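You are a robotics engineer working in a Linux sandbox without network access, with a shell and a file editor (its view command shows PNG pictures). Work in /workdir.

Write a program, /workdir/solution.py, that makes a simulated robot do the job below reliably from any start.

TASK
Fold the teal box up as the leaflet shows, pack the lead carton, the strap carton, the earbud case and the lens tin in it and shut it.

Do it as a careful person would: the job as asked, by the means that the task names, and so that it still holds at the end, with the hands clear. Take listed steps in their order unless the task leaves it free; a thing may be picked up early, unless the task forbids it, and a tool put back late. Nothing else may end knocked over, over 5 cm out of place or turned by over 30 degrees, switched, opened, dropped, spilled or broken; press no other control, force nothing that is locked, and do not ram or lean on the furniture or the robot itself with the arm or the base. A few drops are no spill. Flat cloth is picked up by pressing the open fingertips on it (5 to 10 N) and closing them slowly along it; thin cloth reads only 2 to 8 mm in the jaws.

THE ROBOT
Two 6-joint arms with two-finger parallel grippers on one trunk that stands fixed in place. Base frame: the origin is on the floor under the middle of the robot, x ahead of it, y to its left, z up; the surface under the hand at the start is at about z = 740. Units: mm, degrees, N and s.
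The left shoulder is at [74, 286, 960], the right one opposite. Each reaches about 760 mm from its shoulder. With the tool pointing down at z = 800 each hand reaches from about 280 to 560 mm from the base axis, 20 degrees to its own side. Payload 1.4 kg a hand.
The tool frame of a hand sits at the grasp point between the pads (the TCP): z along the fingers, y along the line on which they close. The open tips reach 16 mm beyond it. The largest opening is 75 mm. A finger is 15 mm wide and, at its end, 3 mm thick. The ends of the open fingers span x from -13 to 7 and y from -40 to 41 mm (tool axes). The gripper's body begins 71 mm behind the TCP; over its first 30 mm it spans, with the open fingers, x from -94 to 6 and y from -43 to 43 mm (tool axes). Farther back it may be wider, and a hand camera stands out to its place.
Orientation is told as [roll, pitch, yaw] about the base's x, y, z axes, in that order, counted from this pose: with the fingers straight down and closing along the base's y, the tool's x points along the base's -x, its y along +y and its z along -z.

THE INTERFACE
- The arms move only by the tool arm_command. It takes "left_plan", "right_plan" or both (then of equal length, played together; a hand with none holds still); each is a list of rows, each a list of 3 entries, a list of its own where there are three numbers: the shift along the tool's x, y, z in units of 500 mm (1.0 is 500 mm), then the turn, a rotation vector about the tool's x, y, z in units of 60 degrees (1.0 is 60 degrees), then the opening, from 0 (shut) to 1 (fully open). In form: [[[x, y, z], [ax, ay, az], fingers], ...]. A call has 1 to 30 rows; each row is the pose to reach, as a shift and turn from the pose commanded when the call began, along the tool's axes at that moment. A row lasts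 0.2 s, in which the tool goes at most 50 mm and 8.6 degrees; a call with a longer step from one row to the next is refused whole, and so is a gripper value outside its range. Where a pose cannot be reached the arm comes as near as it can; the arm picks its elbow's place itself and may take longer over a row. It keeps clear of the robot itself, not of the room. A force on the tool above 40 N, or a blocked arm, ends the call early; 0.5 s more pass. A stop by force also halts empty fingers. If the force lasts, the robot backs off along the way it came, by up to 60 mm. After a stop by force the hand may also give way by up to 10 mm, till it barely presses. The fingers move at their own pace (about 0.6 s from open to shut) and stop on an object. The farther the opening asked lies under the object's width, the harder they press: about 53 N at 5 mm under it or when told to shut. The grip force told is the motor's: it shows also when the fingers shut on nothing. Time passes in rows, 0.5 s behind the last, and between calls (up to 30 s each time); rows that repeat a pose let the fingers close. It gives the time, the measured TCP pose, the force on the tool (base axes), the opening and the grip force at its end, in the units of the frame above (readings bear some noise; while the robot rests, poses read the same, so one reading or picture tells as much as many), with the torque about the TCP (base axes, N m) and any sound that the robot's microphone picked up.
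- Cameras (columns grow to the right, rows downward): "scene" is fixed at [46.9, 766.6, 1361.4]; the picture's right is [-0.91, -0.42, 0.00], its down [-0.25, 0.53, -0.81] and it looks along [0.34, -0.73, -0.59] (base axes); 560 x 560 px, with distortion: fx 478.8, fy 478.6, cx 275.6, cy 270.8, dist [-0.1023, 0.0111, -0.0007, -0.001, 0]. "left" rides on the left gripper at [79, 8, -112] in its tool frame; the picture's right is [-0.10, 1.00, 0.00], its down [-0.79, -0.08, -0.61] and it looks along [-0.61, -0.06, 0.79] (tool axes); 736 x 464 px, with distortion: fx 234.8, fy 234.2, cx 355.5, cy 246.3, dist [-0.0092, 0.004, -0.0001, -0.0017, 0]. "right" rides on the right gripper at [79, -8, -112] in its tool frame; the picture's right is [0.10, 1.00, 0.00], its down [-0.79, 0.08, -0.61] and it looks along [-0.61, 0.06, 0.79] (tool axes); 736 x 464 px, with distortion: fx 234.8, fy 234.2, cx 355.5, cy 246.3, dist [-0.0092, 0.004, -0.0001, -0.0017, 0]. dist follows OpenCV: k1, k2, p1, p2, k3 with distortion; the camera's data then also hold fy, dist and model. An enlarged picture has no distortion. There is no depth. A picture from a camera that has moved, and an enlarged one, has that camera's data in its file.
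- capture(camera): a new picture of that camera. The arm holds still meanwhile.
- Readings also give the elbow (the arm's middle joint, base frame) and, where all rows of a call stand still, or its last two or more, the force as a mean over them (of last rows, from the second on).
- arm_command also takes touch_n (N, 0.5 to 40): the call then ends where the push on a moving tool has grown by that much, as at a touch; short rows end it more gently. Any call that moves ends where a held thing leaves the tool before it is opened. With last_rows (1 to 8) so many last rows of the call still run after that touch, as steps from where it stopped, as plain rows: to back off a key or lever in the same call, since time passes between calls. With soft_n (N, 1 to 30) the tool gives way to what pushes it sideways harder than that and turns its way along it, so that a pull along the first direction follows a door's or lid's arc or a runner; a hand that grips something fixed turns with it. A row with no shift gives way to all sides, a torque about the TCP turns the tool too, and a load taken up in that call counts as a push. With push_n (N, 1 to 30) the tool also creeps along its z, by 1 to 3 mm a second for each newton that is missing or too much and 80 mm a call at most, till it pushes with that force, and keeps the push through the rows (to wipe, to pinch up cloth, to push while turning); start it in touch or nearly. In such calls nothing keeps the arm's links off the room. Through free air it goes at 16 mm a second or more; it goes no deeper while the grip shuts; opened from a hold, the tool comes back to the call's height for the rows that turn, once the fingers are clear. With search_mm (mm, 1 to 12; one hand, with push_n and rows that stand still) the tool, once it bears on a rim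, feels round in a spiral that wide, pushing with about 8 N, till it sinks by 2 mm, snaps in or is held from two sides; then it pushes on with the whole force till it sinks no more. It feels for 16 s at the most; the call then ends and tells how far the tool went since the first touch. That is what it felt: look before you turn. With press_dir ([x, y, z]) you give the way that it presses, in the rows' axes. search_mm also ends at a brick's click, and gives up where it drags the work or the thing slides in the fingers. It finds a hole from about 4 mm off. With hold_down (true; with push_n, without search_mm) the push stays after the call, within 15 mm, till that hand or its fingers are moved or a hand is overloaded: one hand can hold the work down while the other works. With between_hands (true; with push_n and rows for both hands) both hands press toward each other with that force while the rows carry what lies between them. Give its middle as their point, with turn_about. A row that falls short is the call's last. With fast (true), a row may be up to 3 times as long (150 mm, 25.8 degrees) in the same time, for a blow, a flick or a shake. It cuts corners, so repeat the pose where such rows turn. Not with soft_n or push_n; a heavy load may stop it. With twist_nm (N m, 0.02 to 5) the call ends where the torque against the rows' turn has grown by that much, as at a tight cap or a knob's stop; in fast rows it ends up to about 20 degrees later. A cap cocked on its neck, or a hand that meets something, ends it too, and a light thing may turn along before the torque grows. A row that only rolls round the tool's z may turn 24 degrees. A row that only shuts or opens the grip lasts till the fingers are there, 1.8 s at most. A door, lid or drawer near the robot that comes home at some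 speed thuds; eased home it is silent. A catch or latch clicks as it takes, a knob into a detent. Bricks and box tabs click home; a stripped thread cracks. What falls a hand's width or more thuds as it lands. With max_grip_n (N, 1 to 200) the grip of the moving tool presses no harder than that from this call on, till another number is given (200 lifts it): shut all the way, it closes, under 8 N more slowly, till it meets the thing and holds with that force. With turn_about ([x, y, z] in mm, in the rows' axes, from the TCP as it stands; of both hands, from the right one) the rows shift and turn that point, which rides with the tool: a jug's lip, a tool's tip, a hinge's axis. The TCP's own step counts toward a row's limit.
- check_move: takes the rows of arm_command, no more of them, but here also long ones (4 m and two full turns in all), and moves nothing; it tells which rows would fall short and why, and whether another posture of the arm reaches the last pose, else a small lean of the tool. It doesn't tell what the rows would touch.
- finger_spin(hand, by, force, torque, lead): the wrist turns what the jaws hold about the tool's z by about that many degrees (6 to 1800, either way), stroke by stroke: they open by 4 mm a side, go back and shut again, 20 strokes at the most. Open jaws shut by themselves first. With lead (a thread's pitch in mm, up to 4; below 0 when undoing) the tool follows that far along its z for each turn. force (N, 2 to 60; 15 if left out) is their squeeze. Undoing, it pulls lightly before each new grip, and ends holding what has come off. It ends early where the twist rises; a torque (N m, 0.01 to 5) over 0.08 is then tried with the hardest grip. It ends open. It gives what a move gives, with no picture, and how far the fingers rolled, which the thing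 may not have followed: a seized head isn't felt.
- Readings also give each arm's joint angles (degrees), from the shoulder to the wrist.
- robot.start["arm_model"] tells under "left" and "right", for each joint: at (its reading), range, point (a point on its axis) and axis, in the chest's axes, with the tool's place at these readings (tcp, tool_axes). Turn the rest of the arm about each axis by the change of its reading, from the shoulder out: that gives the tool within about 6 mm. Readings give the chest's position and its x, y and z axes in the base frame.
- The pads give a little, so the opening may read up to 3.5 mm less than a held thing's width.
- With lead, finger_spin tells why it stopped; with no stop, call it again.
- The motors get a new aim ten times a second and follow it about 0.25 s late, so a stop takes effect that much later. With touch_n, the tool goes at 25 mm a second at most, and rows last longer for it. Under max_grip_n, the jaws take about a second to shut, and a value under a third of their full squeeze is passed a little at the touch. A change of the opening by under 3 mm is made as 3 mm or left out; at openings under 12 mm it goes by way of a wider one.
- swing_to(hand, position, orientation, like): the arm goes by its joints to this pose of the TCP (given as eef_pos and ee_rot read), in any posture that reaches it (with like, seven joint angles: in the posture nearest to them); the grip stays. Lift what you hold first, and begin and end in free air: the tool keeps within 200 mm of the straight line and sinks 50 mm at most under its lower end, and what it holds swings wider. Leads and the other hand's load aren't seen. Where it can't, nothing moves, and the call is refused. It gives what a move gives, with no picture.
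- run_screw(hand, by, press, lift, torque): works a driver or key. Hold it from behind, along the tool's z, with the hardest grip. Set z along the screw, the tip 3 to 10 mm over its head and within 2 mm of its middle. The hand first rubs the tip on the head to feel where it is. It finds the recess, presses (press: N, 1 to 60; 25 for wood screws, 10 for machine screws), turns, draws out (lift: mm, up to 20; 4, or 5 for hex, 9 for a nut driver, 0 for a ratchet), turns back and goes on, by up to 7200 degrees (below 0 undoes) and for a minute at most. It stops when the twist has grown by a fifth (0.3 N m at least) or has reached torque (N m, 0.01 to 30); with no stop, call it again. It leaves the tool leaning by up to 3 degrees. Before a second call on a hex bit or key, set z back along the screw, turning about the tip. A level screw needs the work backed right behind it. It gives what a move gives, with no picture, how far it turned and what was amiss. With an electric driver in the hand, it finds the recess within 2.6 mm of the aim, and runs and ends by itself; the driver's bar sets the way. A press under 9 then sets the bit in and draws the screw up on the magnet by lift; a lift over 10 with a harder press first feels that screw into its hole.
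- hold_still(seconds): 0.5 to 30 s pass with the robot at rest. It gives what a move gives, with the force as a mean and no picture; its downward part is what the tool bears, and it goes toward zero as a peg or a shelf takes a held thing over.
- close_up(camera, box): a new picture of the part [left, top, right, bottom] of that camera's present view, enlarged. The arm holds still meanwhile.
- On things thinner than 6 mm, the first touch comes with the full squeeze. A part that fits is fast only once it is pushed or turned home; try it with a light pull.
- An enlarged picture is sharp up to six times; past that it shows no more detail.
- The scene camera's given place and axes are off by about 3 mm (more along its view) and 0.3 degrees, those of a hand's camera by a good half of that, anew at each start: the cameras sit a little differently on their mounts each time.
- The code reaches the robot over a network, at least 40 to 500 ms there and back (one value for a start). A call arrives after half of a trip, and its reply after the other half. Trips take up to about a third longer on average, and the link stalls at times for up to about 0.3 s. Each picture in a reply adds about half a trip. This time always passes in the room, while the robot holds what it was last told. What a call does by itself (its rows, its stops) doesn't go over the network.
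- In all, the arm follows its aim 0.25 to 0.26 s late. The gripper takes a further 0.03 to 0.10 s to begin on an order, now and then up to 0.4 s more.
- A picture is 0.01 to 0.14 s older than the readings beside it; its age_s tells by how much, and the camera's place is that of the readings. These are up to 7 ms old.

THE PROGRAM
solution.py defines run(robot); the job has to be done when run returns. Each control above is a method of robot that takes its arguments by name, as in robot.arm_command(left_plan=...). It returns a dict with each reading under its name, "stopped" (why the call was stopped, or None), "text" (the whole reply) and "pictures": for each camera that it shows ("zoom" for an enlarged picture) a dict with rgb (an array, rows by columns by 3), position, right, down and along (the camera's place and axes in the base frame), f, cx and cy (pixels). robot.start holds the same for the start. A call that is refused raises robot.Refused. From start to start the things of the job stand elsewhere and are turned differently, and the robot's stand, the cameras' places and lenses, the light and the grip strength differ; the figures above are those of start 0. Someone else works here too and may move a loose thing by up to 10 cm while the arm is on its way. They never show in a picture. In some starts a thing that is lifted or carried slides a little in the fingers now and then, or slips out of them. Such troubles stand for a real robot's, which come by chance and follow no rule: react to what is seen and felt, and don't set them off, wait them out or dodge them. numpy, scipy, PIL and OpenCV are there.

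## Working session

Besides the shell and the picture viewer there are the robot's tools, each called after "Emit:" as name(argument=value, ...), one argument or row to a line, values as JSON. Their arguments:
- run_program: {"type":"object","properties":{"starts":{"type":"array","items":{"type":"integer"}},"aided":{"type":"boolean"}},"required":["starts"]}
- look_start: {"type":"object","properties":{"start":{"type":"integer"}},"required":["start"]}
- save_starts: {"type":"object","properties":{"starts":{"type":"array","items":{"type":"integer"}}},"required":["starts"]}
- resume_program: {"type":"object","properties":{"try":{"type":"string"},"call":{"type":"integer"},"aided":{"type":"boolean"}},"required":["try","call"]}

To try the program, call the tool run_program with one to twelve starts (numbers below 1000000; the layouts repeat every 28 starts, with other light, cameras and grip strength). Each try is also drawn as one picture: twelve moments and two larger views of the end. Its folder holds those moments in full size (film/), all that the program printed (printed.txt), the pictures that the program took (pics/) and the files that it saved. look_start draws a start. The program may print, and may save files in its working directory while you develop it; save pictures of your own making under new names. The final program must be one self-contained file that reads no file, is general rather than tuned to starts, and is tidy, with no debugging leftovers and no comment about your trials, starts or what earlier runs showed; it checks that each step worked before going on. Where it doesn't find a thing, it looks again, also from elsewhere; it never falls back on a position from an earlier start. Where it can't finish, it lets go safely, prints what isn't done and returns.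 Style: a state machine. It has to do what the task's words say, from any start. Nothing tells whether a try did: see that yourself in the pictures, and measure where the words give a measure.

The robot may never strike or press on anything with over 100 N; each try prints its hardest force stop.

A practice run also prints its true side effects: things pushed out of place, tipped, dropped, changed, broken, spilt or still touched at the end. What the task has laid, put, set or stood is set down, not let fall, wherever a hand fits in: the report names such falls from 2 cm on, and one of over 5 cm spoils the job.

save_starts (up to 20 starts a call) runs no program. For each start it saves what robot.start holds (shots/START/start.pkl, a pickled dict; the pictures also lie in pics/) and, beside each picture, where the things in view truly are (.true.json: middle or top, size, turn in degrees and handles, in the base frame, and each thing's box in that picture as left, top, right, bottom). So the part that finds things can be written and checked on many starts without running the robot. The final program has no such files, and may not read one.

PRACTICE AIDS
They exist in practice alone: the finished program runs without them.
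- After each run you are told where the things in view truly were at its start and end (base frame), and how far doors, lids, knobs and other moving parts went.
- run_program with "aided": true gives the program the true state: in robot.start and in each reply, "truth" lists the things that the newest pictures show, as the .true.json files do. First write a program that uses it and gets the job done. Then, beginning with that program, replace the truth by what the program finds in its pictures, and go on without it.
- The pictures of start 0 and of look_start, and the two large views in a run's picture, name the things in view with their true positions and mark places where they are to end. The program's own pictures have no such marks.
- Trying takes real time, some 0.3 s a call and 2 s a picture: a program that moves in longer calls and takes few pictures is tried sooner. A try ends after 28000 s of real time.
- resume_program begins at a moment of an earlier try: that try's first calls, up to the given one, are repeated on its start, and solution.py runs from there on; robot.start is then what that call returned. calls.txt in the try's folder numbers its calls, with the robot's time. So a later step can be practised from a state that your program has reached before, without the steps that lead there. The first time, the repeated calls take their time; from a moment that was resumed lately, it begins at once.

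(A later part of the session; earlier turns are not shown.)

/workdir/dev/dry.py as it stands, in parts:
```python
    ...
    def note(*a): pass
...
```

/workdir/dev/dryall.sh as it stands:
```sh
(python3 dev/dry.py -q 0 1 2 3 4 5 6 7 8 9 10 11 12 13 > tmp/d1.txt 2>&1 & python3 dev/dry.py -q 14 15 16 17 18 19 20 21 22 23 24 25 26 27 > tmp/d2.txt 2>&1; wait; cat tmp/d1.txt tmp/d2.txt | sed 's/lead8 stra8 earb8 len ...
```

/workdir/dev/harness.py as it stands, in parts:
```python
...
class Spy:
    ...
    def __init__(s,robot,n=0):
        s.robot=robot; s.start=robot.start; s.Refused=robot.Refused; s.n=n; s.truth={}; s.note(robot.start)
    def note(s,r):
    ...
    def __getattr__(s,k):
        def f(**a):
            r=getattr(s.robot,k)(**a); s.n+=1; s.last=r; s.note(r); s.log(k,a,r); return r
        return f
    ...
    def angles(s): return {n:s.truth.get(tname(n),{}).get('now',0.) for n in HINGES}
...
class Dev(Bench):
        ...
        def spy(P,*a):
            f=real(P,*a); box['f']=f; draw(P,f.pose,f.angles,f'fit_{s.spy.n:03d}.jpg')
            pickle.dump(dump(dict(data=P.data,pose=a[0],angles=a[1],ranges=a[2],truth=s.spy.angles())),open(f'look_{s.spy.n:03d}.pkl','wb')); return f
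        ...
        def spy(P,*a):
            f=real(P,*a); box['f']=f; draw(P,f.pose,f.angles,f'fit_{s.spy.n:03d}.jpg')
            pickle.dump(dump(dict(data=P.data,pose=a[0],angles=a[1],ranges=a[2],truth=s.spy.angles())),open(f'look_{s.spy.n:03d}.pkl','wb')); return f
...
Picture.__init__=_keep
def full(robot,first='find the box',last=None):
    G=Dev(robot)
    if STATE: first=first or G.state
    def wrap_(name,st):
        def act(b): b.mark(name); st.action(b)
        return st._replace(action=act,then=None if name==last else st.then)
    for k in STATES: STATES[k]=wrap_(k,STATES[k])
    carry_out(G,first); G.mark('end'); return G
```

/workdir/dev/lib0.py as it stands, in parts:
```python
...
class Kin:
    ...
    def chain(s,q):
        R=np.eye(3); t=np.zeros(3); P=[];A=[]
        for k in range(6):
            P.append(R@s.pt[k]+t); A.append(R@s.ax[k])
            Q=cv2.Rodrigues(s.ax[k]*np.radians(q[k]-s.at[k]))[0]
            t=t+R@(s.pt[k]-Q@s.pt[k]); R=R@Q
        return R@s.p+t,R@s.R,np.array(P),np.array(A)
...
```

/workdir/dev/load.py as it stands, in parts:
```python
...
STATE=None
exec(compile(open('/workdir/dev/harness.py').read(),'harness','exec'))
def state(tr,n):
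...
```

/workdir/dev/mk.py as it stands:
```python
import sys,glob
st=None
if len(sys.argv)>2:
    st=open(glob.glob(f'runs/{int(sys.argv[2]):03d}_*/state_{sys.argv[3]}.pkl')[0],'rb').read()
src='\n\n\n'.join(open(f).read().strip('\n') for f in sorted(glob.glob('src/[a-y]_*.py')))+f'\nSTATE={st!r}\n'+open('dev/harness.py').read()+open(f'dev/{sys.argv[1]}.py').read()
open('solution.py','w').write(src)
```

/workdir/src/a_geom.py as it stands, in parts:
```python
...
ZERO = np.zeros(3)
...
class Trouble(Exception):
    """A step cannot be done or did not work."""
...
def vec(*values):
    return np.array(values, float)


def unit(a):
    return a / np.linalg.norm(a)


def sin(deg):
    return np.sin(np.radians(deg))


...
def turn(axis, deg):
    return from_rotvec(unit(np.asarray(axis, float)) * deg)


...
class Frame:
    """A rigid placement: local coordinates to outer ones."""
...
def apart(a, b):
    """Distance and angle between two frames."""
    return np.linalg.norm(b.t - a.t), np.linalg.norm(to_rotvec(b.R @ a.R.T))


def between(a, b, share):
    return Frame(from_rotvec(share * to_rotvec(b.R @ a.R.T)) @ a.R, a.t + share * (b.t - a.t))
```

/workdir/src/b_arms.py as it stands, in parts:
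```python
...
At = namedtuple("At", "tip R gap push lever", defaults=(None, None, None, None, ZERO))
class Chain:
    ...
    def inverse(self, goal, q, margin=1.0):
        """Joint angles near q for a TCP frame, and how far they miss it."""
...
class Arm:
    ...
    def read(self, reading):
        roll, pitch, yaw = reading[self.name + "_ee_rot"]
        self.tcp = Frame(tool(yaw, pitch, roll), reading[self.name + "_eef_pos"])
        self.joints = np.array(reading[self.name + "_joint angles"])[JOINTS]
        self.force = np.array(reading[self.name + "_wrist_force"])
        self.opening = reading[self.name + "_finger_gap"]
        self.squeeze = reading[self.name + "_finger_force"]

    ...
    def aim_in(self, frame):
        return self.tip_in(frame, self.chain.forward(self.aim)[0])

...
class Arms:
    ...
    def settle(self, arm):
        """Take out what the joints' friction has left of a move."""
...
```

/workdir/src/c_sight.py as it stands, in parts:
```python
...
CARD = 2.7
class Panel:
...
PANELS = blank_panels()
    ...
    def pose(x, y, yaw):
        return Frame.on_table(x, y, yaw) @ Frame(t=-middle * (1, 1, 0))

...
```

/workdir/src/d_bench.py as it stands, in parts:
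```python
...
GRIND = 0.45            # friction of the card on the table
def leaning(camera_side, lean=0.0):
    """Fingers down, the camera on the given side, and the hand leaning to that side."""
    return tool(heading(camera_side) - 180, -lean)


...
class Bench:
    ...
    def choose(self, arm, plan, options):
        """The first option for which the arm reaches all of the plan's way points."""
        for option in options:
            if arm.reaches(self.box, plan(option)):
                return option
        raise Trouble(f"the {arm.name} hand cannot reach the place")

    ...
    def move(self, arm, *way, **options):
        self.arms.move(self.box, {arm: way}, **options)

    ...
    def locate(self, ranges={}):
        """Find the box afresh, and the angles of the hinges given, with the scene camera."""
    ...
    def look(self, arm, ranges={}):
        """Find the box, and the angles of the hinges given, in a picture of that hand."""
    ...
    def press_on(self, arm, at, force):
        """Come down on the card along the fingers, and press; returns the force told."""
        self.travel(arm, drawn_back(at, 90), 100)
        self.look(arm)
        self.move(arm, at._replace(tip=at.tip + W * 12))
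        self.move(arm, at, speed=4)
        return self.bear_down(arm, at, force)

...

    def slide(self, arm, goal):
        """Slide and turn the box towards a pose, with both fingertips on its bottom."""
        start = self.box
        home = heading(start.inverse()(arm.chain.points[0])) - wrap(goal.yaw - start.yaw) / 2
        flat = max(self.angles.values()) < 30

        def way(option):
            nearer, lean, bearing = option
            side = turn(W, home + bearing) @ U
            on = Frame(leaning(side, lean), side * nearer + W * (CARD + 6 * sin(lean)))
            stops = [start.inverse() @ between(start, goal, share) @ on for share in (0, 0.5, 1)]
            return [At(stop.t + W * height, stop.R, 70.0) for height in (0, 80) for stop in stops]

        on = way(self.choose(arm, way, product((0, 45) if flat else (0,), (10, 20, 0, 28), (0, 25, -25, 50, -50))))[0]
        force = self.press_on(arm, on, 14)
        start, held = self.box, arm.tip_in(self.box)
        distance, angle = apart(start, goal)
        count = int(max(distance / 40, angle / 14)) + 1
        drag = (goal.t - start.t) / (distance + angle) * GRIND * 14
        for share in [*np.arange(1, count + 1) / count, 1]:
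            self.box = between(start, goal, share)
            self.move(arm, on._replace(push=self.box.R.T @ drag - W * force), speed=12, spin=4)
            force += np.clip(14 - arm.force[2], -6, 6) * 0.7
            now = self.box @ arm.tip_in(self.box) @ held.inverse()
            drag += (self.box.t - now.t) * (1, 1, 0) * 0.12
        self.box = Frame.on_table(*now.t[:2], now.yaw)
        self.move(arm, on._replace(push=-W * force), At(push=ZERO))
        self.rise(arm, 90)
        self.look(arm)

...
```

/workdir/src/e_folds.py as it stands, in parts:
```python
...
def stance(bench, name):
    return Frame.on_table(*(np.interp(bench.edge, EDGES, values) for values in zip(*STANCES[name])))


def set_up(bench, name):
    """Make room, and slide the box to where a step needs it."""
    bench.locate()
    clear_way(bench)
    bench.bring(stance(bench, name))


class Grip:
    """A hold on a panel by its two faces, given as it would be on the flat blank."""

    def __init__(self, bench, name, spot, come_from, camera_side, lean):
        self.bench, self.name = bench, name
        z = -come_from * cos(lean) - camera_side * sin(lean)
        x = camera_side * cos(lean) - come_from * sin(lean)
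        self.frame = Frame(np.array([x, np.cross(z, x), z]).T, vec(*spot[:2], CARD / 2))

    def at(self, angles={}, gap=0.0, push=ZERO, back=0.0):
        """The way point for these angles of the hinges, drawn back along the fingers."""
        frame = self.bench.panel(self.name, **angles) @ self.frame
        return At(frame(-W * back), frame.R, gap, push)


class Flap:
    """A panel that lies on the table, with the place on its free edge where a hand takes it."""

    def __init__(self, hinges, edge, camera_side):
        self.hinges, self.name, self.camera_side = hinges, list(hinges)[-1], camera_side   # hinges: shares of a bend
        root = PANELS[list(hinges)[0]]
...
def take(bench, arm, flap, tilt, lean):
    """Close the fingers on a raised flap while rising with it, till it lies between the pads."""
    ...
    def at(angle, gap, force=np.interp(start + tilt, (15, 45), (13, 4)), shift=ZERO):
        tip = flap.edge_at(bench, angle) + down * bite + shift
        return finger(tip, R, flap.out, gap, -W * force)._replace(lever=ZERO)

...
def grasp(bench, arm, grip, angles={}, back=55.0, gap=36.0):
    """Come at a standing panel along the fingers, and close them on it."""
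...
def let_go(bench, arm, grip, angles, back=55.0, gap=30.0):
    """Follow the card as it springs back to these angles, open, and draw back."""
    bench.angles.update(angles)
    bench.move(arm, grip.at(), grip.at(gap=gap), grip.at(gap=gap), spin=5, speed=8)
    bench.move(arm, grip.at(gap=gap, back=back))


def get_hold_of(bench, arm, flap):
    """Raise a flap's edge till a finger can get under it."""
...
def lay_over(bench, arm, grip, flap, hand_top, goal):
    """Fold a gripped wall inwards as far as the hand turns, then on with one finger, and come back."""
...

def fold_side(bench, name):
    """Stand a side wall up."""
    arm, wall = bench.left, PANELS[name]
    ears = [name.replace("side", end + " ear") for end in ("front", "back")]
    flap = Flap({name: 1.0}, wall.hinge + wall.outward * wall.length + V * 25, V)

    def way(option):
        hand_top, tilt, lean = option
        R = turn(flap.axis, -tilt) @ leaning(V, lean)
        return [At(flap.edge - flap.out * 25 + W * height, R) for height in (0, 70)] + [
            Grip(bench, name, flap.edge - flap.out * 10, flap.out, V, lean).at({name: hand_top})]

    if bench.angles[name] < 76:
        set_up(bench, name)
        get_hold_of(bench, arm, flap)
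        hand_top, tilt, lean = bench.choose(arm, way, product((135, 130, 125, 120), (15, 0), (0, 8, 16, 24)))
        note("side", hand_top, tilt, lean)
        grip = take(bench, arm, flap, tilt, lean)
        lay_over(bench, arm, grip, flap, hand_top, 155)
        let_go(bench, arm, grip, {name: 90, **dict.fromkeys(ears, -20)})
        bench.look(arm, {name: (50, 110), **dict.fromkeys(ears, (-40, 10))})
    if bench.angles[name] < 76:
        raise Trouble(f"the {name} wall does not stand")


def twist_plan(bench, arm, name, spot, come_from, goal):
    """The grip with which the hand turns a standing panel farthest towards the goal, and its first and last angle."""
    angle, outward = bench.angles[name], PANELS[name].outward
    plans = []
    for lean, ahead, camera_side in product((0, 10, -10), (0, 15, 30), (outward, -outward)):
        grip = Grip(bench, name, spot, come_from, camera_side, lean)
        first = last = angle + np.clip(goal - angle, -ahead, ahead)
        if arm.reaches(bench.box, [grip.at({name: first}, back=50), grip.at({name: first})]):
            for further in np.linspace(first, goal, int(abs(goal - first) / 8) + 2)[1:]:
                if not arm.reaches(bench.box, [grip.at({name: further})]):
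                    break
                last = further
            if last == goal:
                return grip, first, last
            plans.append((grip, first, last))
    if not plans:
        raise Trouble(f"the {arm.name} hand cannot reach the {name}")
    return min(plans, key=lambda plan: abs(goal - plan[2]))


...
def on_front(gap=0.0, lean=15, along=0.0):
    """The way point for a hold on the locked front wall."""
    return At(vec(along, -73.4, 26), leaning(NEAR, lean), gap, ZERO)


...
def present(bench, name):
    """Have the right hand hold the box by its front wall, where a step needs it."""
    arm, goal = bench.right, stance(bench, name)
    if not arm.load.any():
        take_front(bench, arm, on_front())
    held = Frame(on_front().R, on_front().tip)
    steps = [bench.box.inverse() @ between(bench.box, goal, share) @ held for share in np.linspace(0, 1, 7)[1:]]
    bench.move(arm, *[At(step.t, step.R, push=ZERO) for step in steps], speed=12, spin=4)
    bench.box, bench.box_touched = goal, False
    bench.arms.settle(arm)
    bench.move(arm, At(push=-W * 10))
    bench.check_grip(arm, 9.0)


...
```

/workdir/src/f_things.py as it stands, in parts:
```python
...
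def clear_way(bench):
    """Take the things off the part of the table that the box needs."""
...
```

Emit:
run_program(
  starts=[26,0],
  aided=true,
)

```text
start 26: the program crashed; ended at 0 s after 0 calls; force stops 0; side effects: none; picture: runs/101_start26/film.png
truly, at the start (base frame, mm): teal box middle [451.0, 101.0, 741.0], turned 1.0 degrees; lead carton middle [348.0, -240.0, 750.0], turned 31.0 degrees; teal box inside top [451.0, 102.0, 743.0], turned 1.0 degrees; strap carton middle [307.0, -84.0, 748.0], turned 18.0 degrees; earbud case middle [502.0, -375.0, 750.0], turned 60.0 degrees; lens tin middle [497.0, -198.0, 749.0], turned 52.0 degrees; teal box left front ear middle [331.0, -5.0, 741.0], turned to -0.0 degrees (shut 90.0, open 0.0); teal box left side middle [328.0, 98.0, 741.0], turned to 0.0 degrees (shut 90.0, open 0.0); teal box front wall middle [454.0, -3.0, 741.0], turned to -0.0 degrees (shut 90.0, open 0.0); teal box left back ear middle [326.0, 200.0, 741.0], turned to 0.0 degrees (shut 90.0, open 0.0); teal box wall top middle [455.0, -32.0, 741.0], turned to -0.0 degrees (shut 90.0, open 0.0); teal box inner wall middle [455.0, -62.0, 741.0], turned to -0.0 degrees (shut 90.0, open 0.0); teal box back wall middle [449.0, 204.0, 741.0], turned to -0.0 degrees (shut 90.0, open 0.0); yellow lead middle [337.0, -535.0, 742.0]; small yellow plug middle [457.0, -511.0, 744.0], turned -90.0 degrees; teal box left lid wing middle [334.0, 302.0, 741.0], turned to 0.0 degrees (shut 90.0, open 0.0)
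truly, at the end (base frame, mm): teal box middle [451.0, 101.0, 741.0], turned 1.0 degrees; lead carton middle [348.0, -240.0, 750.0], turned 31.0 degrees; teal box inside top [451.0, 102.0, 743.0], turned 1.0 degrees; strap carton middle [307.0, -84.0, 748.0], turned 18.0 degrees; earbud case middle [502.0, -375.0, 750.0], turned 60.0 degrees; lens tin middle [497.0, -198.0, 749.0], turned 52.0 degrees; teal box left front ear middle [331.0, -5.0, 741.0], turned to -0.0 degrees (shut 90.0, open 0.0); teal box left side middle [328.0, 98.0, 741.0], turned to 0.0 degrees (shut 90.0, open 0.0); teal box front wall middle [454.0, -3.0, 741.0], turned to -0.0 degrees (shut 90.0, open 0.0); teal box left back ear middle [326.0, 200.0, 741.0], turned to 0.0 degrees (shut 90.0, open 0.0); teal box wall top middle [455.0, -32.0, 741.0], turned to -0.0 degrees (shut 90.0, open 0.0); teal box inner wall middle [455.0, -62.0, 741.0], turned to -0.0 degrees (shut 90.0, open 0.0); teal box back wall middle [449.0, 204.0, 741.0], turned to -0.0 degrees (shut 90.0, open 0.0); yellow lead middle [337.0, -535.0, 742.0]; small yellow plug middle [457.0, -511.0, 744.0], turned -90.0 degrees; teal box left lid wing middle [334.0, 302.0, 741.0], turned to 0.0 degrees (shut 90.0, open 0.0)
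truly, parts that move: teal box left front ear turns from 90 (shut) to 0 (open) degrees: -0 at the start, -0 to -0 on the way, -0 at the end; teal box left side turns from 90 (shut) to 0 (open) degrees: 0 at the start, 0 to 0 on the way, 0 at the end; teal box front wall turns from 90 (shut) to 0 (open) degrees: -0 at the start, -0 to -0 on the way, -0 at the end; teal box left back ear turns from 90 (shut) to 0 (open) degrees: 0 at the start, 0 to 0 on the way, 0 at the end; teal box wall top turns from 90 (shut) to 0 (open) degrees: -0 at the start, -0 to -0 on the way, -0 at the end; teal box inner wall turns from 90 (shut) to 0 (open) degrees: -0 at the start, -0 to -0 on the way, -0 at the end; teal box back wall turns from 90 (shut) to 0 (open) degrees: -0 at the start, -0 to -0 on the way, -0 at the end; teal box left lid wing turns from 90 (shut) to 0 (open) degrees: 0 at the start, 0 to 0 on the way, 0 at the end
Traceback (most recent call last):
  File "solution.py", line 2009, in run
    def run(robot): full(robot)
                    ~~~~^^^^^^^
  File "solution.py", line 2008, in full
    carry_out(G,first); G.mark('end'); return G
    ~~~~~~~~~^^^^^^^^^
  File "solution.py", line 1884, in carry_out
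    STATES[state].action(bench)
    ~~~~~~~~~~~~~~~~~~~~^^^^^^^
  File "solution.py", line 2005, in act
    def act(b): b.mark(name); st.action(b)
                ~~~~~~^^^^^^
  File "solution.py", line 1955, in mark
    pickle.dump(dump(dict(d,n=s.spy.n,truth=s.spy.truth,clicks=s.arms.clicks,state=name)),open(f'state_{s.spy.n}.pkl','wb')); print(f'== {name} [{s.spy.n}] t={getattr(s.spy,"last",{}).get("clock",0):.0f}')
                                                                                                                                                               ^^^^^^^^^^^^^^^^^^^^^^^^^^^^
AttributeError: 'function' object has no attribute 'get'

start 0: the program crashed; ended at 0 s after 0 calls; force stops 0; side effects: none; picture: runs/101_start0/film.png
truly, at the start (base frame, mm): teal box middle [411.0, 96.0, 741.0], turned 8.0 degrees; lead carton middle [417.0, -174.0, 750.0], turned 153.0 degrees; teal box inside top [411.0, 98.0, 743.0], turned 8.0 degrees; strap carton middle [302.0, -185.0, 748.0], turned 4.0 degrees; earbud case middle [382.0, -249.0, 750.0], turned 7.0 degrees; lens tin middle [555.0, -209.0, 749.0], turned -145.0 degrees; teal box left side middle [289.0, 79.0, 741.0], turned to 0.0 degrees (shut 90.0, open 0.0); teal box left front ear middle [303.0, -22.0, 741.0], turned to -0.0 degrees (shut 90.0, open 0.0); teal box left back ear middle [275.0, 181.0, 741.0], turned to 0.0 degrees (shut 90.0, open 0.0); teal box front wall middle [425.0, -6.0, 741.0], turned to -0.0 degrees (shut 90.0, open 0.0); teal box wall top middle [429.0, -36.0, 741.0], turned to -0.0 degrees (shut 90.0, open 0.0); teal box back wall middle [397.0, 199.0, 741.0], turned to -0.0 degrees (shut 90.0, open 0.0); teal box inner wall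 middle [434.0, -65.0, 741.0], turned to -0.0 degrees (shut 90.0, open 0.0); teal box left lid wing middle [271.0, 283.0, 741.0], turned to 0.0 degrees (shut 90.0, open 0.0); teal box lid middle [383.0, 296.0, 741.0], turned to 0.0 degrees (shut 90.0, open 0.0); teal box right side middle [533.0, 113.0, 741.0], turned to 0.0 degrees (shut 90.0, open 0.0)
truly, at the end (base frame, mm): teal box middle [411.0, 96.0, 741.0], turned 8.0 degrees; lead carton middle [417.0, -174.0, 750.0], turned 153.0 degrees; teal box inside top [411.0, 98.0, 743.0], turned 8.0 degrees; strap carton middle [302.0, -185.0, 748.0], turned 4.0 degrees; earbud case middle [382.0, -249.0, 750.0], turned 7.0 degrees; lens tin middle [555.0, -209.0, 749.0], turned -145.0 degrees; teal box left side middle [289.0, 79.0, 741.0], turned to 0.0 degrees (shut 90.0, open 0.0); teal box left front ear middle [303.0, -22.0, 741.0], turned to -0.0 degrees (shut 90.0, open 0.0); teal box left back ear middle [275.0, 181.0, 741.0], turned to 0.0 degrees (shut 90.0, open 0.0); teal box front wall middle [425.0, -6.0, 741.0], turned to -0.0 degrees (shut 90.0, open 0.0); teal box wall top middle [429.0, -36.0, 741.0], turned to -0.0 degrees (shut 90.0, open 0.0); teal box back wall middle [397.0, 199.0, 741.0], turned to -0.0 degrees (shut 90.0, open 0.0); teal box inner wall middle [434.0, -65.0, 741.0], turned to -0.0 degrees (shut 90.0, open 0.0); teal box left lid wing middle [271.0, 283.0, 741.0], turned to 0.0 degrees (shut 90.0, open 0.0); teal box lid middle [383.0, 296.0, 741.0], turned to 0.0 degrees (shut 90.0, open 0.0); teal box right side middle [533.0, 113.0, 741.0], turned to 0.0 degrees (shut 90.0, open 0.0)
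truly, parts that move: teal box left side turns from 90 (shut) to 0 (open) degrees: 0 at the start, 0 to 0 on the way, 0 at the end; teal box left front ear turns from 90 (shut) to 0 (open) degrees: -0 at the start, -0 to -0 on the way, -0 at the end; teal box left back ear turns from 90 (shut) to 0 (open) degrees: 0 at the start, 0 to 0 on the way, 0 at the end; teal box front wall turns from 90 (shut) to 0 (open) degrees: -0 at the start, -0 to -0 on the way, -0 at the end; teal box wall top turns from 90 (shut) to 0 (open) degrees: -0 at the start, -0 to -0 on the way, -0 at the end; teal box back wall turns from 90 (shut) to 0 (open) degrees: -0 at the start, -0 to -0 on the way, -0 at the end; teal box inner wall turns from 90 (shut) to 0 (open) degrees: -0 at the start, -0 to -0 on the way, -0 at the end; teal box left lid wing turns from 90 (shut) to 0 (open) degrees: 0 at the start, 0 to 0 on the way, 0 at the end
Traceback (most recent call last):
  File "solution.py", line 2009, in run
    def run(robot): full(robot)
                    ~~~~^^^^^^^
  File "solution.py", line 2008, in full
    carry_out(G,first); G.mark('end'); return G
    ~~~~~~~~~^^^^^^^^^
  File "solution.py", line 1884, in carry_out
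    STATES[state].action(bench)
    ~~~~~~~~~~~~~~~~~~~~^^^^^^^
  File "solution.py", line 2005, in act
    def act(b): b.mark(name); st.action(b)
                ~~~~~~^^^^^^
  File "solution.py", line 1955, in mark
    pickle.dump(dump(dict(d,n=s.spy.n,truth=s.spy.truth,clicks=s.arms.clicks,state=name)),open(f'state_{s.spy.n}.pkl','wb')); print(f'== {name} [{s.spy.n}] t={getattr(s.spy,"last",{}).get("clock",0):.0f}')
                                                                                                                                                               ^^^^^^^^^^^^^^^^^^^^^^^^^^^^
AttributeError: 'function' object has no attribute 'get'
```

```bash
cd /workdir && sed -i 's/s.n=n; s.truth={}; s.note(robot.start)/s.n=n; s.truth={}; s.last=robot.start; s.note(robot.start)/' dev/harness.py && python3 dev/mk.py full && python3 -m pyflakes solution.py 2>/dev/null | head
```

```text
(no output)
```

Emit:
run_program(
  starts=[26,0],
  aided=true,
)

```text
start 26: the program ran to its end; ended at 228 s after 151 calls; force stops 0; side effects: none; picture: runs/102_start26/film.png
truly, at the start (base frame, mm): teal box middle [451.0, 101.0, 741.0], turned 1.0 degrees; lead carton middle [348.0, -240.0, 750.0], turned 31.0 degrees; teal box inside top [451.0, 102.0, 743.0], turned 1.0 degrees; strap carton middle [307.0, -84.0, 748.0], turned 18.0 degrees; earbud case middle [502.0, -375.0, 750.0], turned 60.0 degrees; lens tin middle [497.0, -198.0, 749.0], turned 52.0 degrees; teal box left front ear middle [331.0, -5.0, 741.0], turned to -0.0 degrees (shut 90.0, open 0.0); teal box left side middle [328.0, 98.0, 741.0], turned to 0.0 degrees (shut 90.0, open 0.0); teal box front wall middle [454.0, -3.0, 741.0], turned to -0.0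 degrees (shut 90.0, open 0.0); teal box left back ear middle [326.0, 200.0, 741.0], turned to 0.0 degrees (shut 90.0, open 0.0); teal box wall top middle [455.0, -32.0, 741.0], turned to -0.0 degrees (shut 90.0, open 0.0); teal box inner wall middle [455.0, -62.0, 741.0], turned to -0.0 degrees (shut 90.0, open 0.0); teal box back wall middle [449.0, 204.0, 741.0], turned to -0.0 degrees (shut 90.0, open 0.0); yellow lead middle [337.0, -535.0, 742.0]; small yellow plug middle [457.0, -511.0, 744.0], turned -90.0 degrees; teal box left lid wing middle [334.0, 302.0, 741.0], turned to 0.0 degrees (shut 90.0, open 0.0)
truly, at the end (base frame, mm): teal box middle [402.0, 137.0, 741.0], turned 9.0 degrees; lead carton middle [348.0, -240.0, 750.0], turned 31.0 degrees; teal box inside top [402.0, 139.0, 743.0], turned 9.0 degrees; strap carton middle [283.0, -318.0, 748.0], turned 2.0 degrees; earbud case middle [502.0, -375.0, 750.0], turned 60.0 degrees; lens tin middle [497.0, -198.0, 749.0], turned 52.0 degrees
truly, parts that move: teal box left front ear turns from 90 (shut) to 0 (open) degrees: -0 at the start, -0 to -0 on the way, -0 at the end; teal box left side turns from 90 (shut) to 0 (open) degrees: 0 at the start, 0 to 0.3 on the way, 0.3 at the end; teal box front wall turns from 90 (shut) to 0 (open) degrees: -0 at the start, -0 to 0.1 on the way, 0 at the end; teal box left back ear turns from 90 (shut) to 0 (open) degrees: 0 at the start, 0 to 0.2 on the way, 0.2 at the end; teal box wall top turns from 90 (shut) to 0 (open) degrees: -0 at the start, -0 to -0 on the way, -0 at the end; teal box inner wall turns from 90 (shut) to 0 (open) degrees: -0 at the start, -0 to -0 on the way, -0 at the end; teal box back wall turns from 90 (shut) to 0 (open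) degrees: -0 at the start, -0 to -0 on the way, 0 at the end; teal box left lid wing turns from 90 (shut) to 0 (open) degrees: 0 at the start, 0 to 0 on the way, 0 at the end
== find the box [0] t=0
[3] S 1.00 [443 113] 2 err [-7. 12.] 1  | off 
     edge 191
== fold the near side wall [3] t=0
[5] S 1.00 [443 113] 2 err [-7. 12.] 1  | off 
     seen earb 0.99 stra 0.97 lens 0.97 lead 0.97 lens 0.80 earb 0.73
     sight strap carton 92.6 [0.3 7.6 0. ]
     sight strap carton 94.0 [ 0.8 -0.3  0. ]
     picked 35.0 27.9
     seen earb 0.99 lens 0.97 stra 0.97 lead 0.97 lens 0.81 earb 0.73
[39] l 22 0.08  | true  [410 131 741] 5.0 
Trouble in 'fold the near side wall': the left hand does not see the box as expected.
[49] S 1.00 [402 142] 5 err [-7. 11.] 0 LS=-0 LFE=1 LBE=2 | off 
== fold the near side wall [49] t=0
[51] S 1.00 [402 142] 5 err [-7. 11.] 0  | off 
     seen earb 0.98 stra 0.97 lens 0.97 lead 0.96 lens 0.82 earb 0.73
[65] l 20 0.08  | true  [406 134 741] 7.0 
Trouble in 'fold the near side wall': the left hand does not see the box as expected.
[75] S 1.00 [399 144] 7 err [-7. 11.] 0 LS=-0 LFE=1 LBE=2 | off 
== fold the near side wall [75] t=0
[77] S 1.00 [399 145] 7 err [-7. 11.] 0  | off 
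     seen earb 0.99 lens 0.97 lead 0.97 stra 0.97 lens 0.82 earb 0.72
[91] l 21 0.08  | true  [404 135 741] 8.0 
Trouble in 'fold the near side wall': the left hand does not see the box as expected.
[101] S 1.00 [397 146] 8 err [-7. 11.] 0 LS=-0 LFE=1 LBE=2 | off 
== fold the near side wall [101] t=0
[103] S 1.00 [397 146] 8 err [-7. 11.] 0  | off 
     seen earb 0.98 stra 0.97 lens 0.97 lead 0.96 lens 0.82 earb 0.73
[117] l 20 0.08  | true  [403 136 741] 9.0 
Trouble in 'fold the near side wall': the left hand does not see the box as expected.
[127] S 1.00 [395 147] 9 err [-7. 12.] 0 LS=-0 LFE=1 LBE=2 | off 
== fold the near side wall [127] t=0
[129] S 1.00 [395 147] 9 err [-7. 12.] 0  | off 
     seen earb 0.99 stra 0.97 lens 0.96 lead 0.96 lens 0.82 earb 0.73
[143] l 17 0.06  | true  [402 137 741] 9.0 
Trouble in 'fold the near side wall': the left hand does not see the box as expected.
Not done: fold the near side wall, fold the far side wall, turn the front ears in, turn the back ears in, fold the front wall, lock the front wall, crease the back wall, raise the back wall, fold the near wing, fold the far wing, fold the flap, pack the things, shut the lid.
== end [151] t=228

start 0: the program ran to its end; ended at 414 s after 256 calls; force stops 0; side effects: none; picture: runs/102_start0/film.png
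truly, at the start (base frame, mm): teal box middle [411.0, 96.0, 741.0], turned 8.0 degrees; lead carton middle [417.0, -174.0, 750.0], turned 153.0 degrees; teal box inside top [411.0, 98.0, 743.0], turned 8.0 degrees; strap carton middle [302.0, -185.0, 748.0], turned 4.0 degrees; earbud case middle [382.0, -249.0, 750.0], turned 7.0 degrees; lens tin middle [555.0, -209.0, 749.0], turned -145.0 degrees; teal box left side middle [289.0, 79.0, 741.0], turned to 0.0 degrees (shut 90.0, open 0.0); teal box left front ear middle [303.0, -22.0, 741.0], turned to -0.0 degrees (shut 90.0, open 0.0); teal box left back ear middle [275.0, 181.0, 741.0], turned to 0.0 degrees (shut 90.0, open 0.0); teal box front wall middle [425.0, -6.0, 741.0], turned to -0.0 degrees (shut 90.0, open 0.0); teal box wall top middle [429.0, -36.0, 741.0], turned to -0.0 degrees (shut 90.0, open 0.0); teal box back wall middle [397.0, 199.0, 741.0], turned to -0.0 degrees (shut 90.0, open 0.0); teal box inner wall middle [434.0, -65.0, 741.0], turned to -0.0 degrees (shut 90.0, open 0.0); teal box left lid wing middle [271.0, 283.0, 741.0], turned to 0.0 degrees (shut 90.0, open 0.0); teal box lid middle [383.0, 296.0, 741.0], turned to 0.0 degrees (shut 90.0, open 0.0); teal box right side middle [533.0, 113.0, 741.0], turned to 0.0 degrees (shut 90.0, open 0.0)
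truly, at the end (base frame, mm): teal box middle [416.0, 149.0, 741.0], turned 14.0 degrees; lead carton middle [292.0, -256.0, 750.0], turned 179.0 degrees; teal box inside top [415.0, 150.0, 743.0], turned 14.0 degrees; strap carton middle [302.0, -185.0, 748.0], turned 4.0 degrees; earbud case middle [382.0, -249.0, 750.0], turned 7.0 degrees; lens tin middle [555.0, -209.0, 749.0], turned -145.0 degrees
truly, parts that move: teal box left side turns from 90 (shut) to 0 (open) degrees: 0 at the start, 0 to 0.3 on the way, 0.2 at the end; teal box left front ear turns from 90 (shut) to 0 (open) degrees: -0 at the start, -0 to -0 on the way, -0 at the end; teal box left back ear turns from 90 (shut) to 0 (open) degrees: 0 at the start, 0 to 0.2 on the way, 0.2 at the end; teal box front wall turns from 90 (shut) to 0 (open) degrees: -0 at the start, -0 to -0 on the way, 0 at the end; teal box wall top turns from 90 (shut) to 0 (open) degrees: -0 at the start, -0 to -0 on the way, 0 at the end; teal box back wall turns from 90 (shut) to 0 (open) degrees: -0 at the start, -0 to -0 on the way, 0 at the end; teal box inner wall turns from 90 (shut) to 0 (open) degrees: -0 at the start, -0 to -0 on the way, 0 at the end; teal box left lid wing turns from 90 (shut) to 0 (open) degrees: 0 at the start, 0 to 0 on the way, 0 at the end
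0
== fold the near side wall [3] t=0
[5] S 0.96 [411 100] 8 err [0. 4.] 0  | off 
     seen earb 0.99 lead 0.97 stra 0.96 lens 0.96 lens 0.77 earb 0.75 earb 0.68
     sight lead carton 96.1 [4.1 0.3 0. ]
     sight lead carton 95.0 [-1.   1.1  0. ]
     picked 44.8 30.8
     seen earb 0.99 lead 0.97 stra 0.97 lens 0.96 lens 0.78 earb 0.76 earb 0.65
[38] l 15 0.06  | true  [415 139 741] 13.0 
Trouble in 'fold the near side wall': the left hand does not see the box as expected.
[48] S 0.93 [415 142] 13 err [0. 4.] 0 LS=1 LFE=-7 LBE=1 | off 
== fold the near side wall [48] t=0
[50] S 0.92 [414 142] 13 err [-0.  4.] 0  | off 
     seen earb 0.98 lead 0.97 lens 0.97 stra 0.96 lens 0.78 earb 0.76 earb 0.67
[68] S 0.93 [415 151] 14 err [1. 3.] 0  | off 
[85] S 0.92 [415 151] 14 err [1. 3.] 0  | off 
[102] S 0.94 [415 151] 14 err [1. 3.] 0  | off 
[119] S 0.93 [415 151] 14 err [1. 3.] 0  | off 
Trouble in 'fold the near side wall': the box does not slide to its place.
[127] S 0.96 [415 151] 14 err [1. 3.] 0 LS=0 LFE=1 LBE=1 | off 
== fold the near side wall [127] t=0
[129] S 0.96 [415 151] 14 err [1. 3.] 0  | off 
     seen earb 0.99 lead 0.97 lens 0.96 stra 0.96 lens 0.78 earb 0.75 earb 0.73 lens 0.61
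[143] l 31 0.12  | true  [415 148 741] 14.0 
Trouble in 'fold the near side wall': the left hand does not see the box as expected.
[153] S 0.96 [416 151] 14 err [1. 4.] 0 LS=-0 LFE=1 LBE=2 | off 
== fold the near side wall [153] t=0
[155] S 0.96 [416 151] 14 err [1. 4.] 0  | off 
     seen earb 0.99 lead 0.97 stra 0.97 lens 0.96 lens 0.78 earb 0.75 earb 0.62
[169] l 49 0.19  | true  [415 148 741] 14.0 
Trouble in 'fold the near side wall': the left hand does not see the box as expected.
[179] S 0.93 [416 151] 14 err [1. 4.] 0 LS=-0 LFE=-12 LBE=2 | off 
== fold the near side wall [179] t=0
[181] S 0.92 [416 151] 14 err [1. 4.] 0  | off 
     seen earb 0.99 lead 0.97 stra 0.97 lens 0.96 lens 0.78 earb 0.76 earb 0.70
[199] S 0.91 [416 151] 14 err [0. 3.] 0  | off 
[216] S 0.92 [416 151] 14 err [0. 3.] 0  | off 
[233] S 0.92 [416 151] 14 err [0. 3.] 0  | off 
[250] S 0.92 [416 151] 14 err [0. 3.] 0  | off 
Trouble in 'fold the near side wall': the box does not slide to its place.
Not done: fold the near side wall, fold the far side wall, turn the front ears in, turn the back ears in, fold the front wall, lock the front wall, crease the back wall, raise the back wall, fold the near wing, fold the far wing, fold the flap, pack the things, shut the lid.
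== end [256] t=414
```

```bash
cd /workdir; sed -n '/^3[0-9] /p' runs/102_start26/log.txt | cut -c1-200; sed -n '/^6[0-9] /p' runs/102_start0/log.txt | cut -c1-200
```

```text
30 l n=3 p=[444.8, 101.7, 760.8] r=[-1.4, -9.6, -40.1] F=[0.2, 0.8, 1.2] g=70.0,0.0 q=[ 27  49  85  37  86 -13] e=[ 0.1 -0.6  0.5 -0.4 -0.5  0.3]  
31 l n=3 p=[444.0, 102.3, 757.7] r=[-1.3, -9.4, -40.1] F=[-0.9, 0.5, 13.5] g=70.0,0.1 q=[ 27  50  85  36  87 -13] e=[ 0.1 -0.3  0.7 -0.8 -0.4  0.2]  
32 l n=1 p=[443.9, 102.2, 757.6] r=[-1.3, -9.4, -40.1] F=[0.1, 0.9, 13.6] g=70.0,0.0 q=[ 27  50  85  36  87 -13] e=[ 0.1 -0.3  0.7 -0.8 -0.4  0.2]  
33 l n=5 p=[429.2, 116.5, 758.2] r=[-0.6, -10.6, -31.4] F=[5.5, -3.5, 8.5] g=70.0,0.2 q=[26 45 94 31 88 -5] e=[-0.  -0.1  0.5 -2.   0.  -0.4]  
34 l n=3 p=[403.0, 134.2, 756.9] r=[-0.2, -9.6, -22.7] F=[5.9, -3.6, 11.9] g=70.0,0.1 q=[ 26  40 103  27  90   3] e=[ 0.3 -0.1  1.1 -1.8  0.3 -1. ]  
35 l n=3 p=[381.0, 149.6, 756.7] r=[0.0, -9.6, -13.3] F=[4.6, -4.1, 12.6] g=70.0,0.0 q=[ 25  36 111  24  92  11] e=[ 0.3 -0.1  1.2 -1.9  0.5 -1. ]  
36 l n=1 p=[380.8, 149.6, 756.6] r=[0.0, -9.5, -12.8] F=[4.0, -2.6, 12.4] g=70.0,0.0 q=[ 25  36 111  24  92  12] e=[ 0.3 -0.1  1.3 -1.9  0.6 -0.6]  
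37 l n=6 p=[386.0, 146.9, 760.1] r=[-1.4, -10.5, -13.2] F=[0.8, -1.8, -1.2] g=70.0,0.0 q=[ 24  36 111  23  91  11] e=[ 0.1 -0.3  0.6 -2.2 -0.6 -0.3]  
38 l n=5 p=[387.8, 149.0, 847.4] r=[-1.2, -9.8, -13.2] F=[-0.3, -0.2, -2.1] g=70.0,0.0 q=[ 24  26 103  41  91  10] e=[-0.1 -0.2 -0.  -1.2 -0.6 -0.4]  
60 l n=3 p=[418.9, 146.2, 760.2] r=[0.7, -13.1, -20.3] F=[1.4, -3.7, 11.7] g=69.8,0.1 q=[ 23  39 105  23  91   3] e=[ 0.3  0.3  0.6 -1.2  0.2 -1.2]  
61 l n=1 p=[418.2, 147.1, 759.6] r=[0.6, -12.9, -19.5] F=[0.1, -4.1, 11.0] g=69.8,0.1 q=[ 23  39 105  24  92   4] e=[ 0.2  0.4  0.7 -1.1  0.3 -0.6]  
62 l n=5 p=[421.0, 145.5, 761.7] r=[0.3, -12.6, -19.8] F=[-1.7, -0.2, 2.8] g=70.0,0.1 q=[ 23  39 103  25  91   3] e=[ 0.2  0.5 -0.2 -0.  -0.  -0.2]  
63 l n=5 p=[420.8, 145.8, 850.6] r=[0.2, -14.0, -19.9] F=[0.3, 0.2, -0.6] g=70.0,0.0 q=[23 28 98 39 91  3] e=[ 0.2 -0.2  0.3 -1.2  0.  -0.3]  
65 l n=3 p=[420.8, 145.6, 882.9] r=[0.3, -14.0, -19.9] F=[-0.1, 0.1, -0.8] g=70.0,0.1 q=[23 26 94 46 91  3] e=[ 0.1  0.1 -0.3 -0.9  0.  -0.4]  
66 l n=16 p=[371.0, 184.3, 1380.5] r=[177.1, -84.0, 162.5] F=[-0.5, -0.8, -2.2] g=70.0,0.0 q=[ 20 -21  75  30  90   0] e=[ 0.4 -1.  -0.2  0.2 -0.1 -0.3]  
69 l n=16 p=[396.9, 159.8, 856.6] r=[-0.9, -9.5, -30.8] F=[0.1, -0.4, 0.0] g=70.0,0.0 q=[ 22  26 100  45  88  -8] e=[-0.1  0.1 -0.4  0.9 -0.9 -0.1]  
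```

```bash
cd /workdir && python3 - <<'EOF'
p='/workdir/src/d_bench.py'; s=open(p).read()
a=s.index('    def slide(')
s=s[:a]+'''    def slide(self, goal):
        """Slide the flat blank to a place, with the fingertips on its bottom; it does not turn that way."""
        for _ in range(4):
            if np.linalg.norm(goal - self.box.t) < 16:
                return
            arm, shift = self.left, self.box.R.T @ (goal - self.box.t)
            home = unit(self.box.inverse()(arm.chain.points[0]) * (1, 1, 0))

            def way(option):
                nearer, lean, bearing = option
                on = At(V * 25 + home * nearer + W * (CARD + 6 * sin(lean)), leaning(turn(W, bearing) @ home, lean), 0.0)
                return [on._replace(tip=on.tip + step) for step in (ZERO, shift, W * 80, shift + W * 80)]

            on, end = way(self.choose(arm, way, product((0, 40), (15, 25, 5, 33), (0, 30, -30))))[:2]
            down = self.press_on(arm, on, 10)
            self.move(arm, At(push=unit(shift) * GRIND * 10 - W * down), At(end.tip), At(push=-W * down), At(push=ZERO), speed=12)
            self.box = Frame(self.box.R, goal)
            self.locate()
        raise Trouble("the blank does not slide to its place")

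    def on_the_way(self, at, goal):
        """Way points for a hand that holds the box and brings it to a pose."""
        count = int(max(vec(*apart(self.box, goal)) / (40, 12))) + 1
        steps = [self.box.inverse() @ between(self.box, goal, share) for share in np.arange(1, count + 1) / count]
        return [At(step(at.tip), step.R @ at.R, push=ZERO) for step in steps]

    def carry(self, arm, goal):
        """Bring the box to a pose over the table, by what the hand has in its grip."""
        held = arm.aim_in(self.box)
        self.move(arm, *self.on_the_way(At(held.t, held.R), goal), speed=12, spin=4)
        self.box, self.box_touched = goal, False
        self.arms.settle(arm)
'''
open(p,'w').write(s)

p='/workdir/src/e_folds.py'; s=open(p).read()
a=s.index('def set_up'); b=s.index('class Grip')
s=s[:a]+'''def set_up(bench, name):
    """Make room, and bring the box to where a step needs it, by a side wall that stands."""
    goal = stance(bench, name)

    def way(option):
        grip = side_grip(*option)
        return [grip.at(back=55), grip.at(), *bench.on_the_way(grip.at(), goal)[::-1], bench.on_the_way(grip.at(back=55), goal)[-1]]

    def side_grip(wall, lean, side):
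        return Grip(bench, wall, PANELS[wall].hinge + PANELS[wall].outward * 36, PANELS[wall].outward, V * side, lean)

    bench.locate()
    clear_way(bench)
    for _ in range(3):
        distance, angle = apart(bench.box, goal)
        if distance < 16 and angle < 5:
            return
        walls = [wall for wall in ("left side", "right side") if bench.angles[wall] > 70]
        grip = side_grip(*bench.choose(bench.left, way, product(walls, (10, 20, 0, 30), (1, -1))))
        grasp(bench, bench.left, grip)
        bench.carry(bench.left, goal)
        let_go(bench, bench.left, grip, {})
        bench.locate()
    raise Trouble("the box does not come to its place")


'''+s[b:]
a=s.index('def fold_side'); b=s.index('def twist_plan')
s=s[:a]+'''def fold_side(bench, name):
    """Stand a side wall up."""
    arm, wall, goal = bench.left, PANELS[name], stance(bench, name)
    ears = [name.replace("side", end + " ear") for end in ("front", "back")]
    flap = Flap({name: 1.0}, wall.hinge + wall.outward * wall.length + V * 25, V)

    def way(option):
        hand_top, tilt, lean = option
        R = turn(flap.axis, -tilt) @ leaning(V, lean)
        grip = Grip(bench, name, flap.edge - flap.out * 10, flap.out, V, lean)
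        return [bench.on_the_way(grip.at({name: hand_top}), goal)[-1]] + [At(flap.edge - flap.out * 25 + W * height, R) for height in (0, 70)]

    if bench.angles[name] < 76:
        if name == "right side":
            set_up(bench, name)
        else:
            bench.locate()
            clear_way(bench)
            bench.slide(goal(flap.edge) - bench.box.R @ flap.edge)
        get_hold_of(bench, arm, flap)
        hand_top, tilt, lean = bench.choose(arm, way, product((135, 130, 125, 120), (15, 8, 0), (0, 8, 16, 24)))
        note("side", hand_top, tilt, lean)
        grip = take(bench, arm, flap, tilt, lean)
        if apart(bench.box, goal)[1] > 5:
            bench.carry(arm, goal)
        lay_over(bench, arm, grip, flap, hand_top, 155)
        let_go(bench, arm, grip, {name: 90, **dict.fromkeys(ears, -20)})
        bench.box_touched = True
        bench.look(arm, {name: (50, 110), **dict.fromkeys(ears, (-40, 10))})
    if bench.angles[name] < 76:
        raise Trouble(f"the {name} wall does not stand")


'''+s[b:]
s=s.replace('''    held = Frame(on_front().R, on_front().tip)
    steps = [bench.box.inverse() @ between(bench.box, goal, share) @ held for share in np.linspace(0, 1, 7)[1:]]
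    bench.move(arm, *[At(step.t, step.R, push=ZERO) for step in steps], speed=12, spin=4)
    bench.box, bench.box_touched = goal, False
    bench.arms.settle(arm)
''','''    bench.carry(arm, goal)
''')
open(p,'w').write(s)
EOF
sh dev/dryall.sh | grep -v " ok "; python3 dev/dry.py 22 21 12 14 24 | grep "side 1\|ok\|FAIL"
```

```text
7 edge 248 FAIL fold the near side wall the left hand cannot reach the place ['<lambda>', 'fold_side', 'slide'] stra10 earb10
14 edge 351 FAIL pack the things the right hand cannot reach the place ['pack', 'pack_one', 'put_aside', 'rake', 'rake'] lead10 lens0 lead8 RAKE-stra50[-150.    3.] stra8
15 edge 307 FAIL fold the near side wall there is no room for the lens tin ['<lambda>', 'fold_side', 'clear_way'] lead10 stra10
18 edge 154 FAIL fold the near side wall the left hand cannot reach the place ['<lambda>', 'fold_side', 'slide']
     side 135 15 8
     side 135 15 8
22 ok edge 247 -341 950 lead10 lens10 stra28 lead8 stra8 earb28 earb8 lens14
     side 135 15 24
     side 135 15 8
21 ok edge 196 -441 870 stra10 lens10 lead8 stra8 earb8 lens14
     side 135 15 8
     side 135 15 8
12 ok edge 256 -450 896 stra10 earb10 lead8 stra8 earb8 lens14
     side 135 15 24
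     side 135 15 24
14 edge 351 FAIL pack the things the right hand cannot reach the place ['pack', 'pack_one', 'put_aside', 'rake', 'rake'] lead10 lens0 lead8 RAKE-stra50[-150.    3.] stra8
     side 135 15 0
     side 135 15 8
24 ok edge 156 -291 947 lens10 lead10 stra10 RAKE-earb60[-94. -47.] earb10 lead8 stra8 earb8 lens14
```

```bash
cd /workdir && python3 - <<'EOF'
p='/workdir/dev/harness.py'; s=open(p).read()
s=s.replace("def full(robot,first='find the box',last=None):\n","""def quiet():
    global print
    import builtins
    def print(*a):
        with open('dev.txt','a') as f: builtins.print(*a,file=f)
        if str(a[0]).startswith(('Trouble','Not done','The box')): builtins.print(str(a[0])[:150])
def full(robot,first='find the box',last=None):
    quiet()
""").replace("""t={getattr(s.spy,"last",{}).get("clock",0):.0f}""","""t={s.spy.clock:.0f}""").replace("s.last=robot.start;","s.last=robot.start; s.clock=0;").replace("s.n+=1; s.last=r;","s.n+=1; s.last=r; s.clock=r.get('clock',s.clock);")
open(p,'w').write(s)
EOF
cat > dev/o.py <<'EOF'
"""python3 dev/o.py try start [from-state-substring] [n lines]"""
import sys,glob
d=glob.glob(f'/workdir/runs/{int(sys.argv[1]):03d}_start{sys.argv[2]}')[0]
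L=open(d+'/dev.txt').read().splitlines()
if len(sys.argv)>3 and sys.argv[3]: L=L[next((i for i,l in enumerate(L) if sys.argv[3] in l),0):]
if len(sys.argv)>4: L=L[:int(sys.argv[4])]
print('\n'.join(l[:170] for l in L if not l.startswith(('     seen','     sight'))))
EOF
python3 dev/mk.py full
```

```text
(no output)
```

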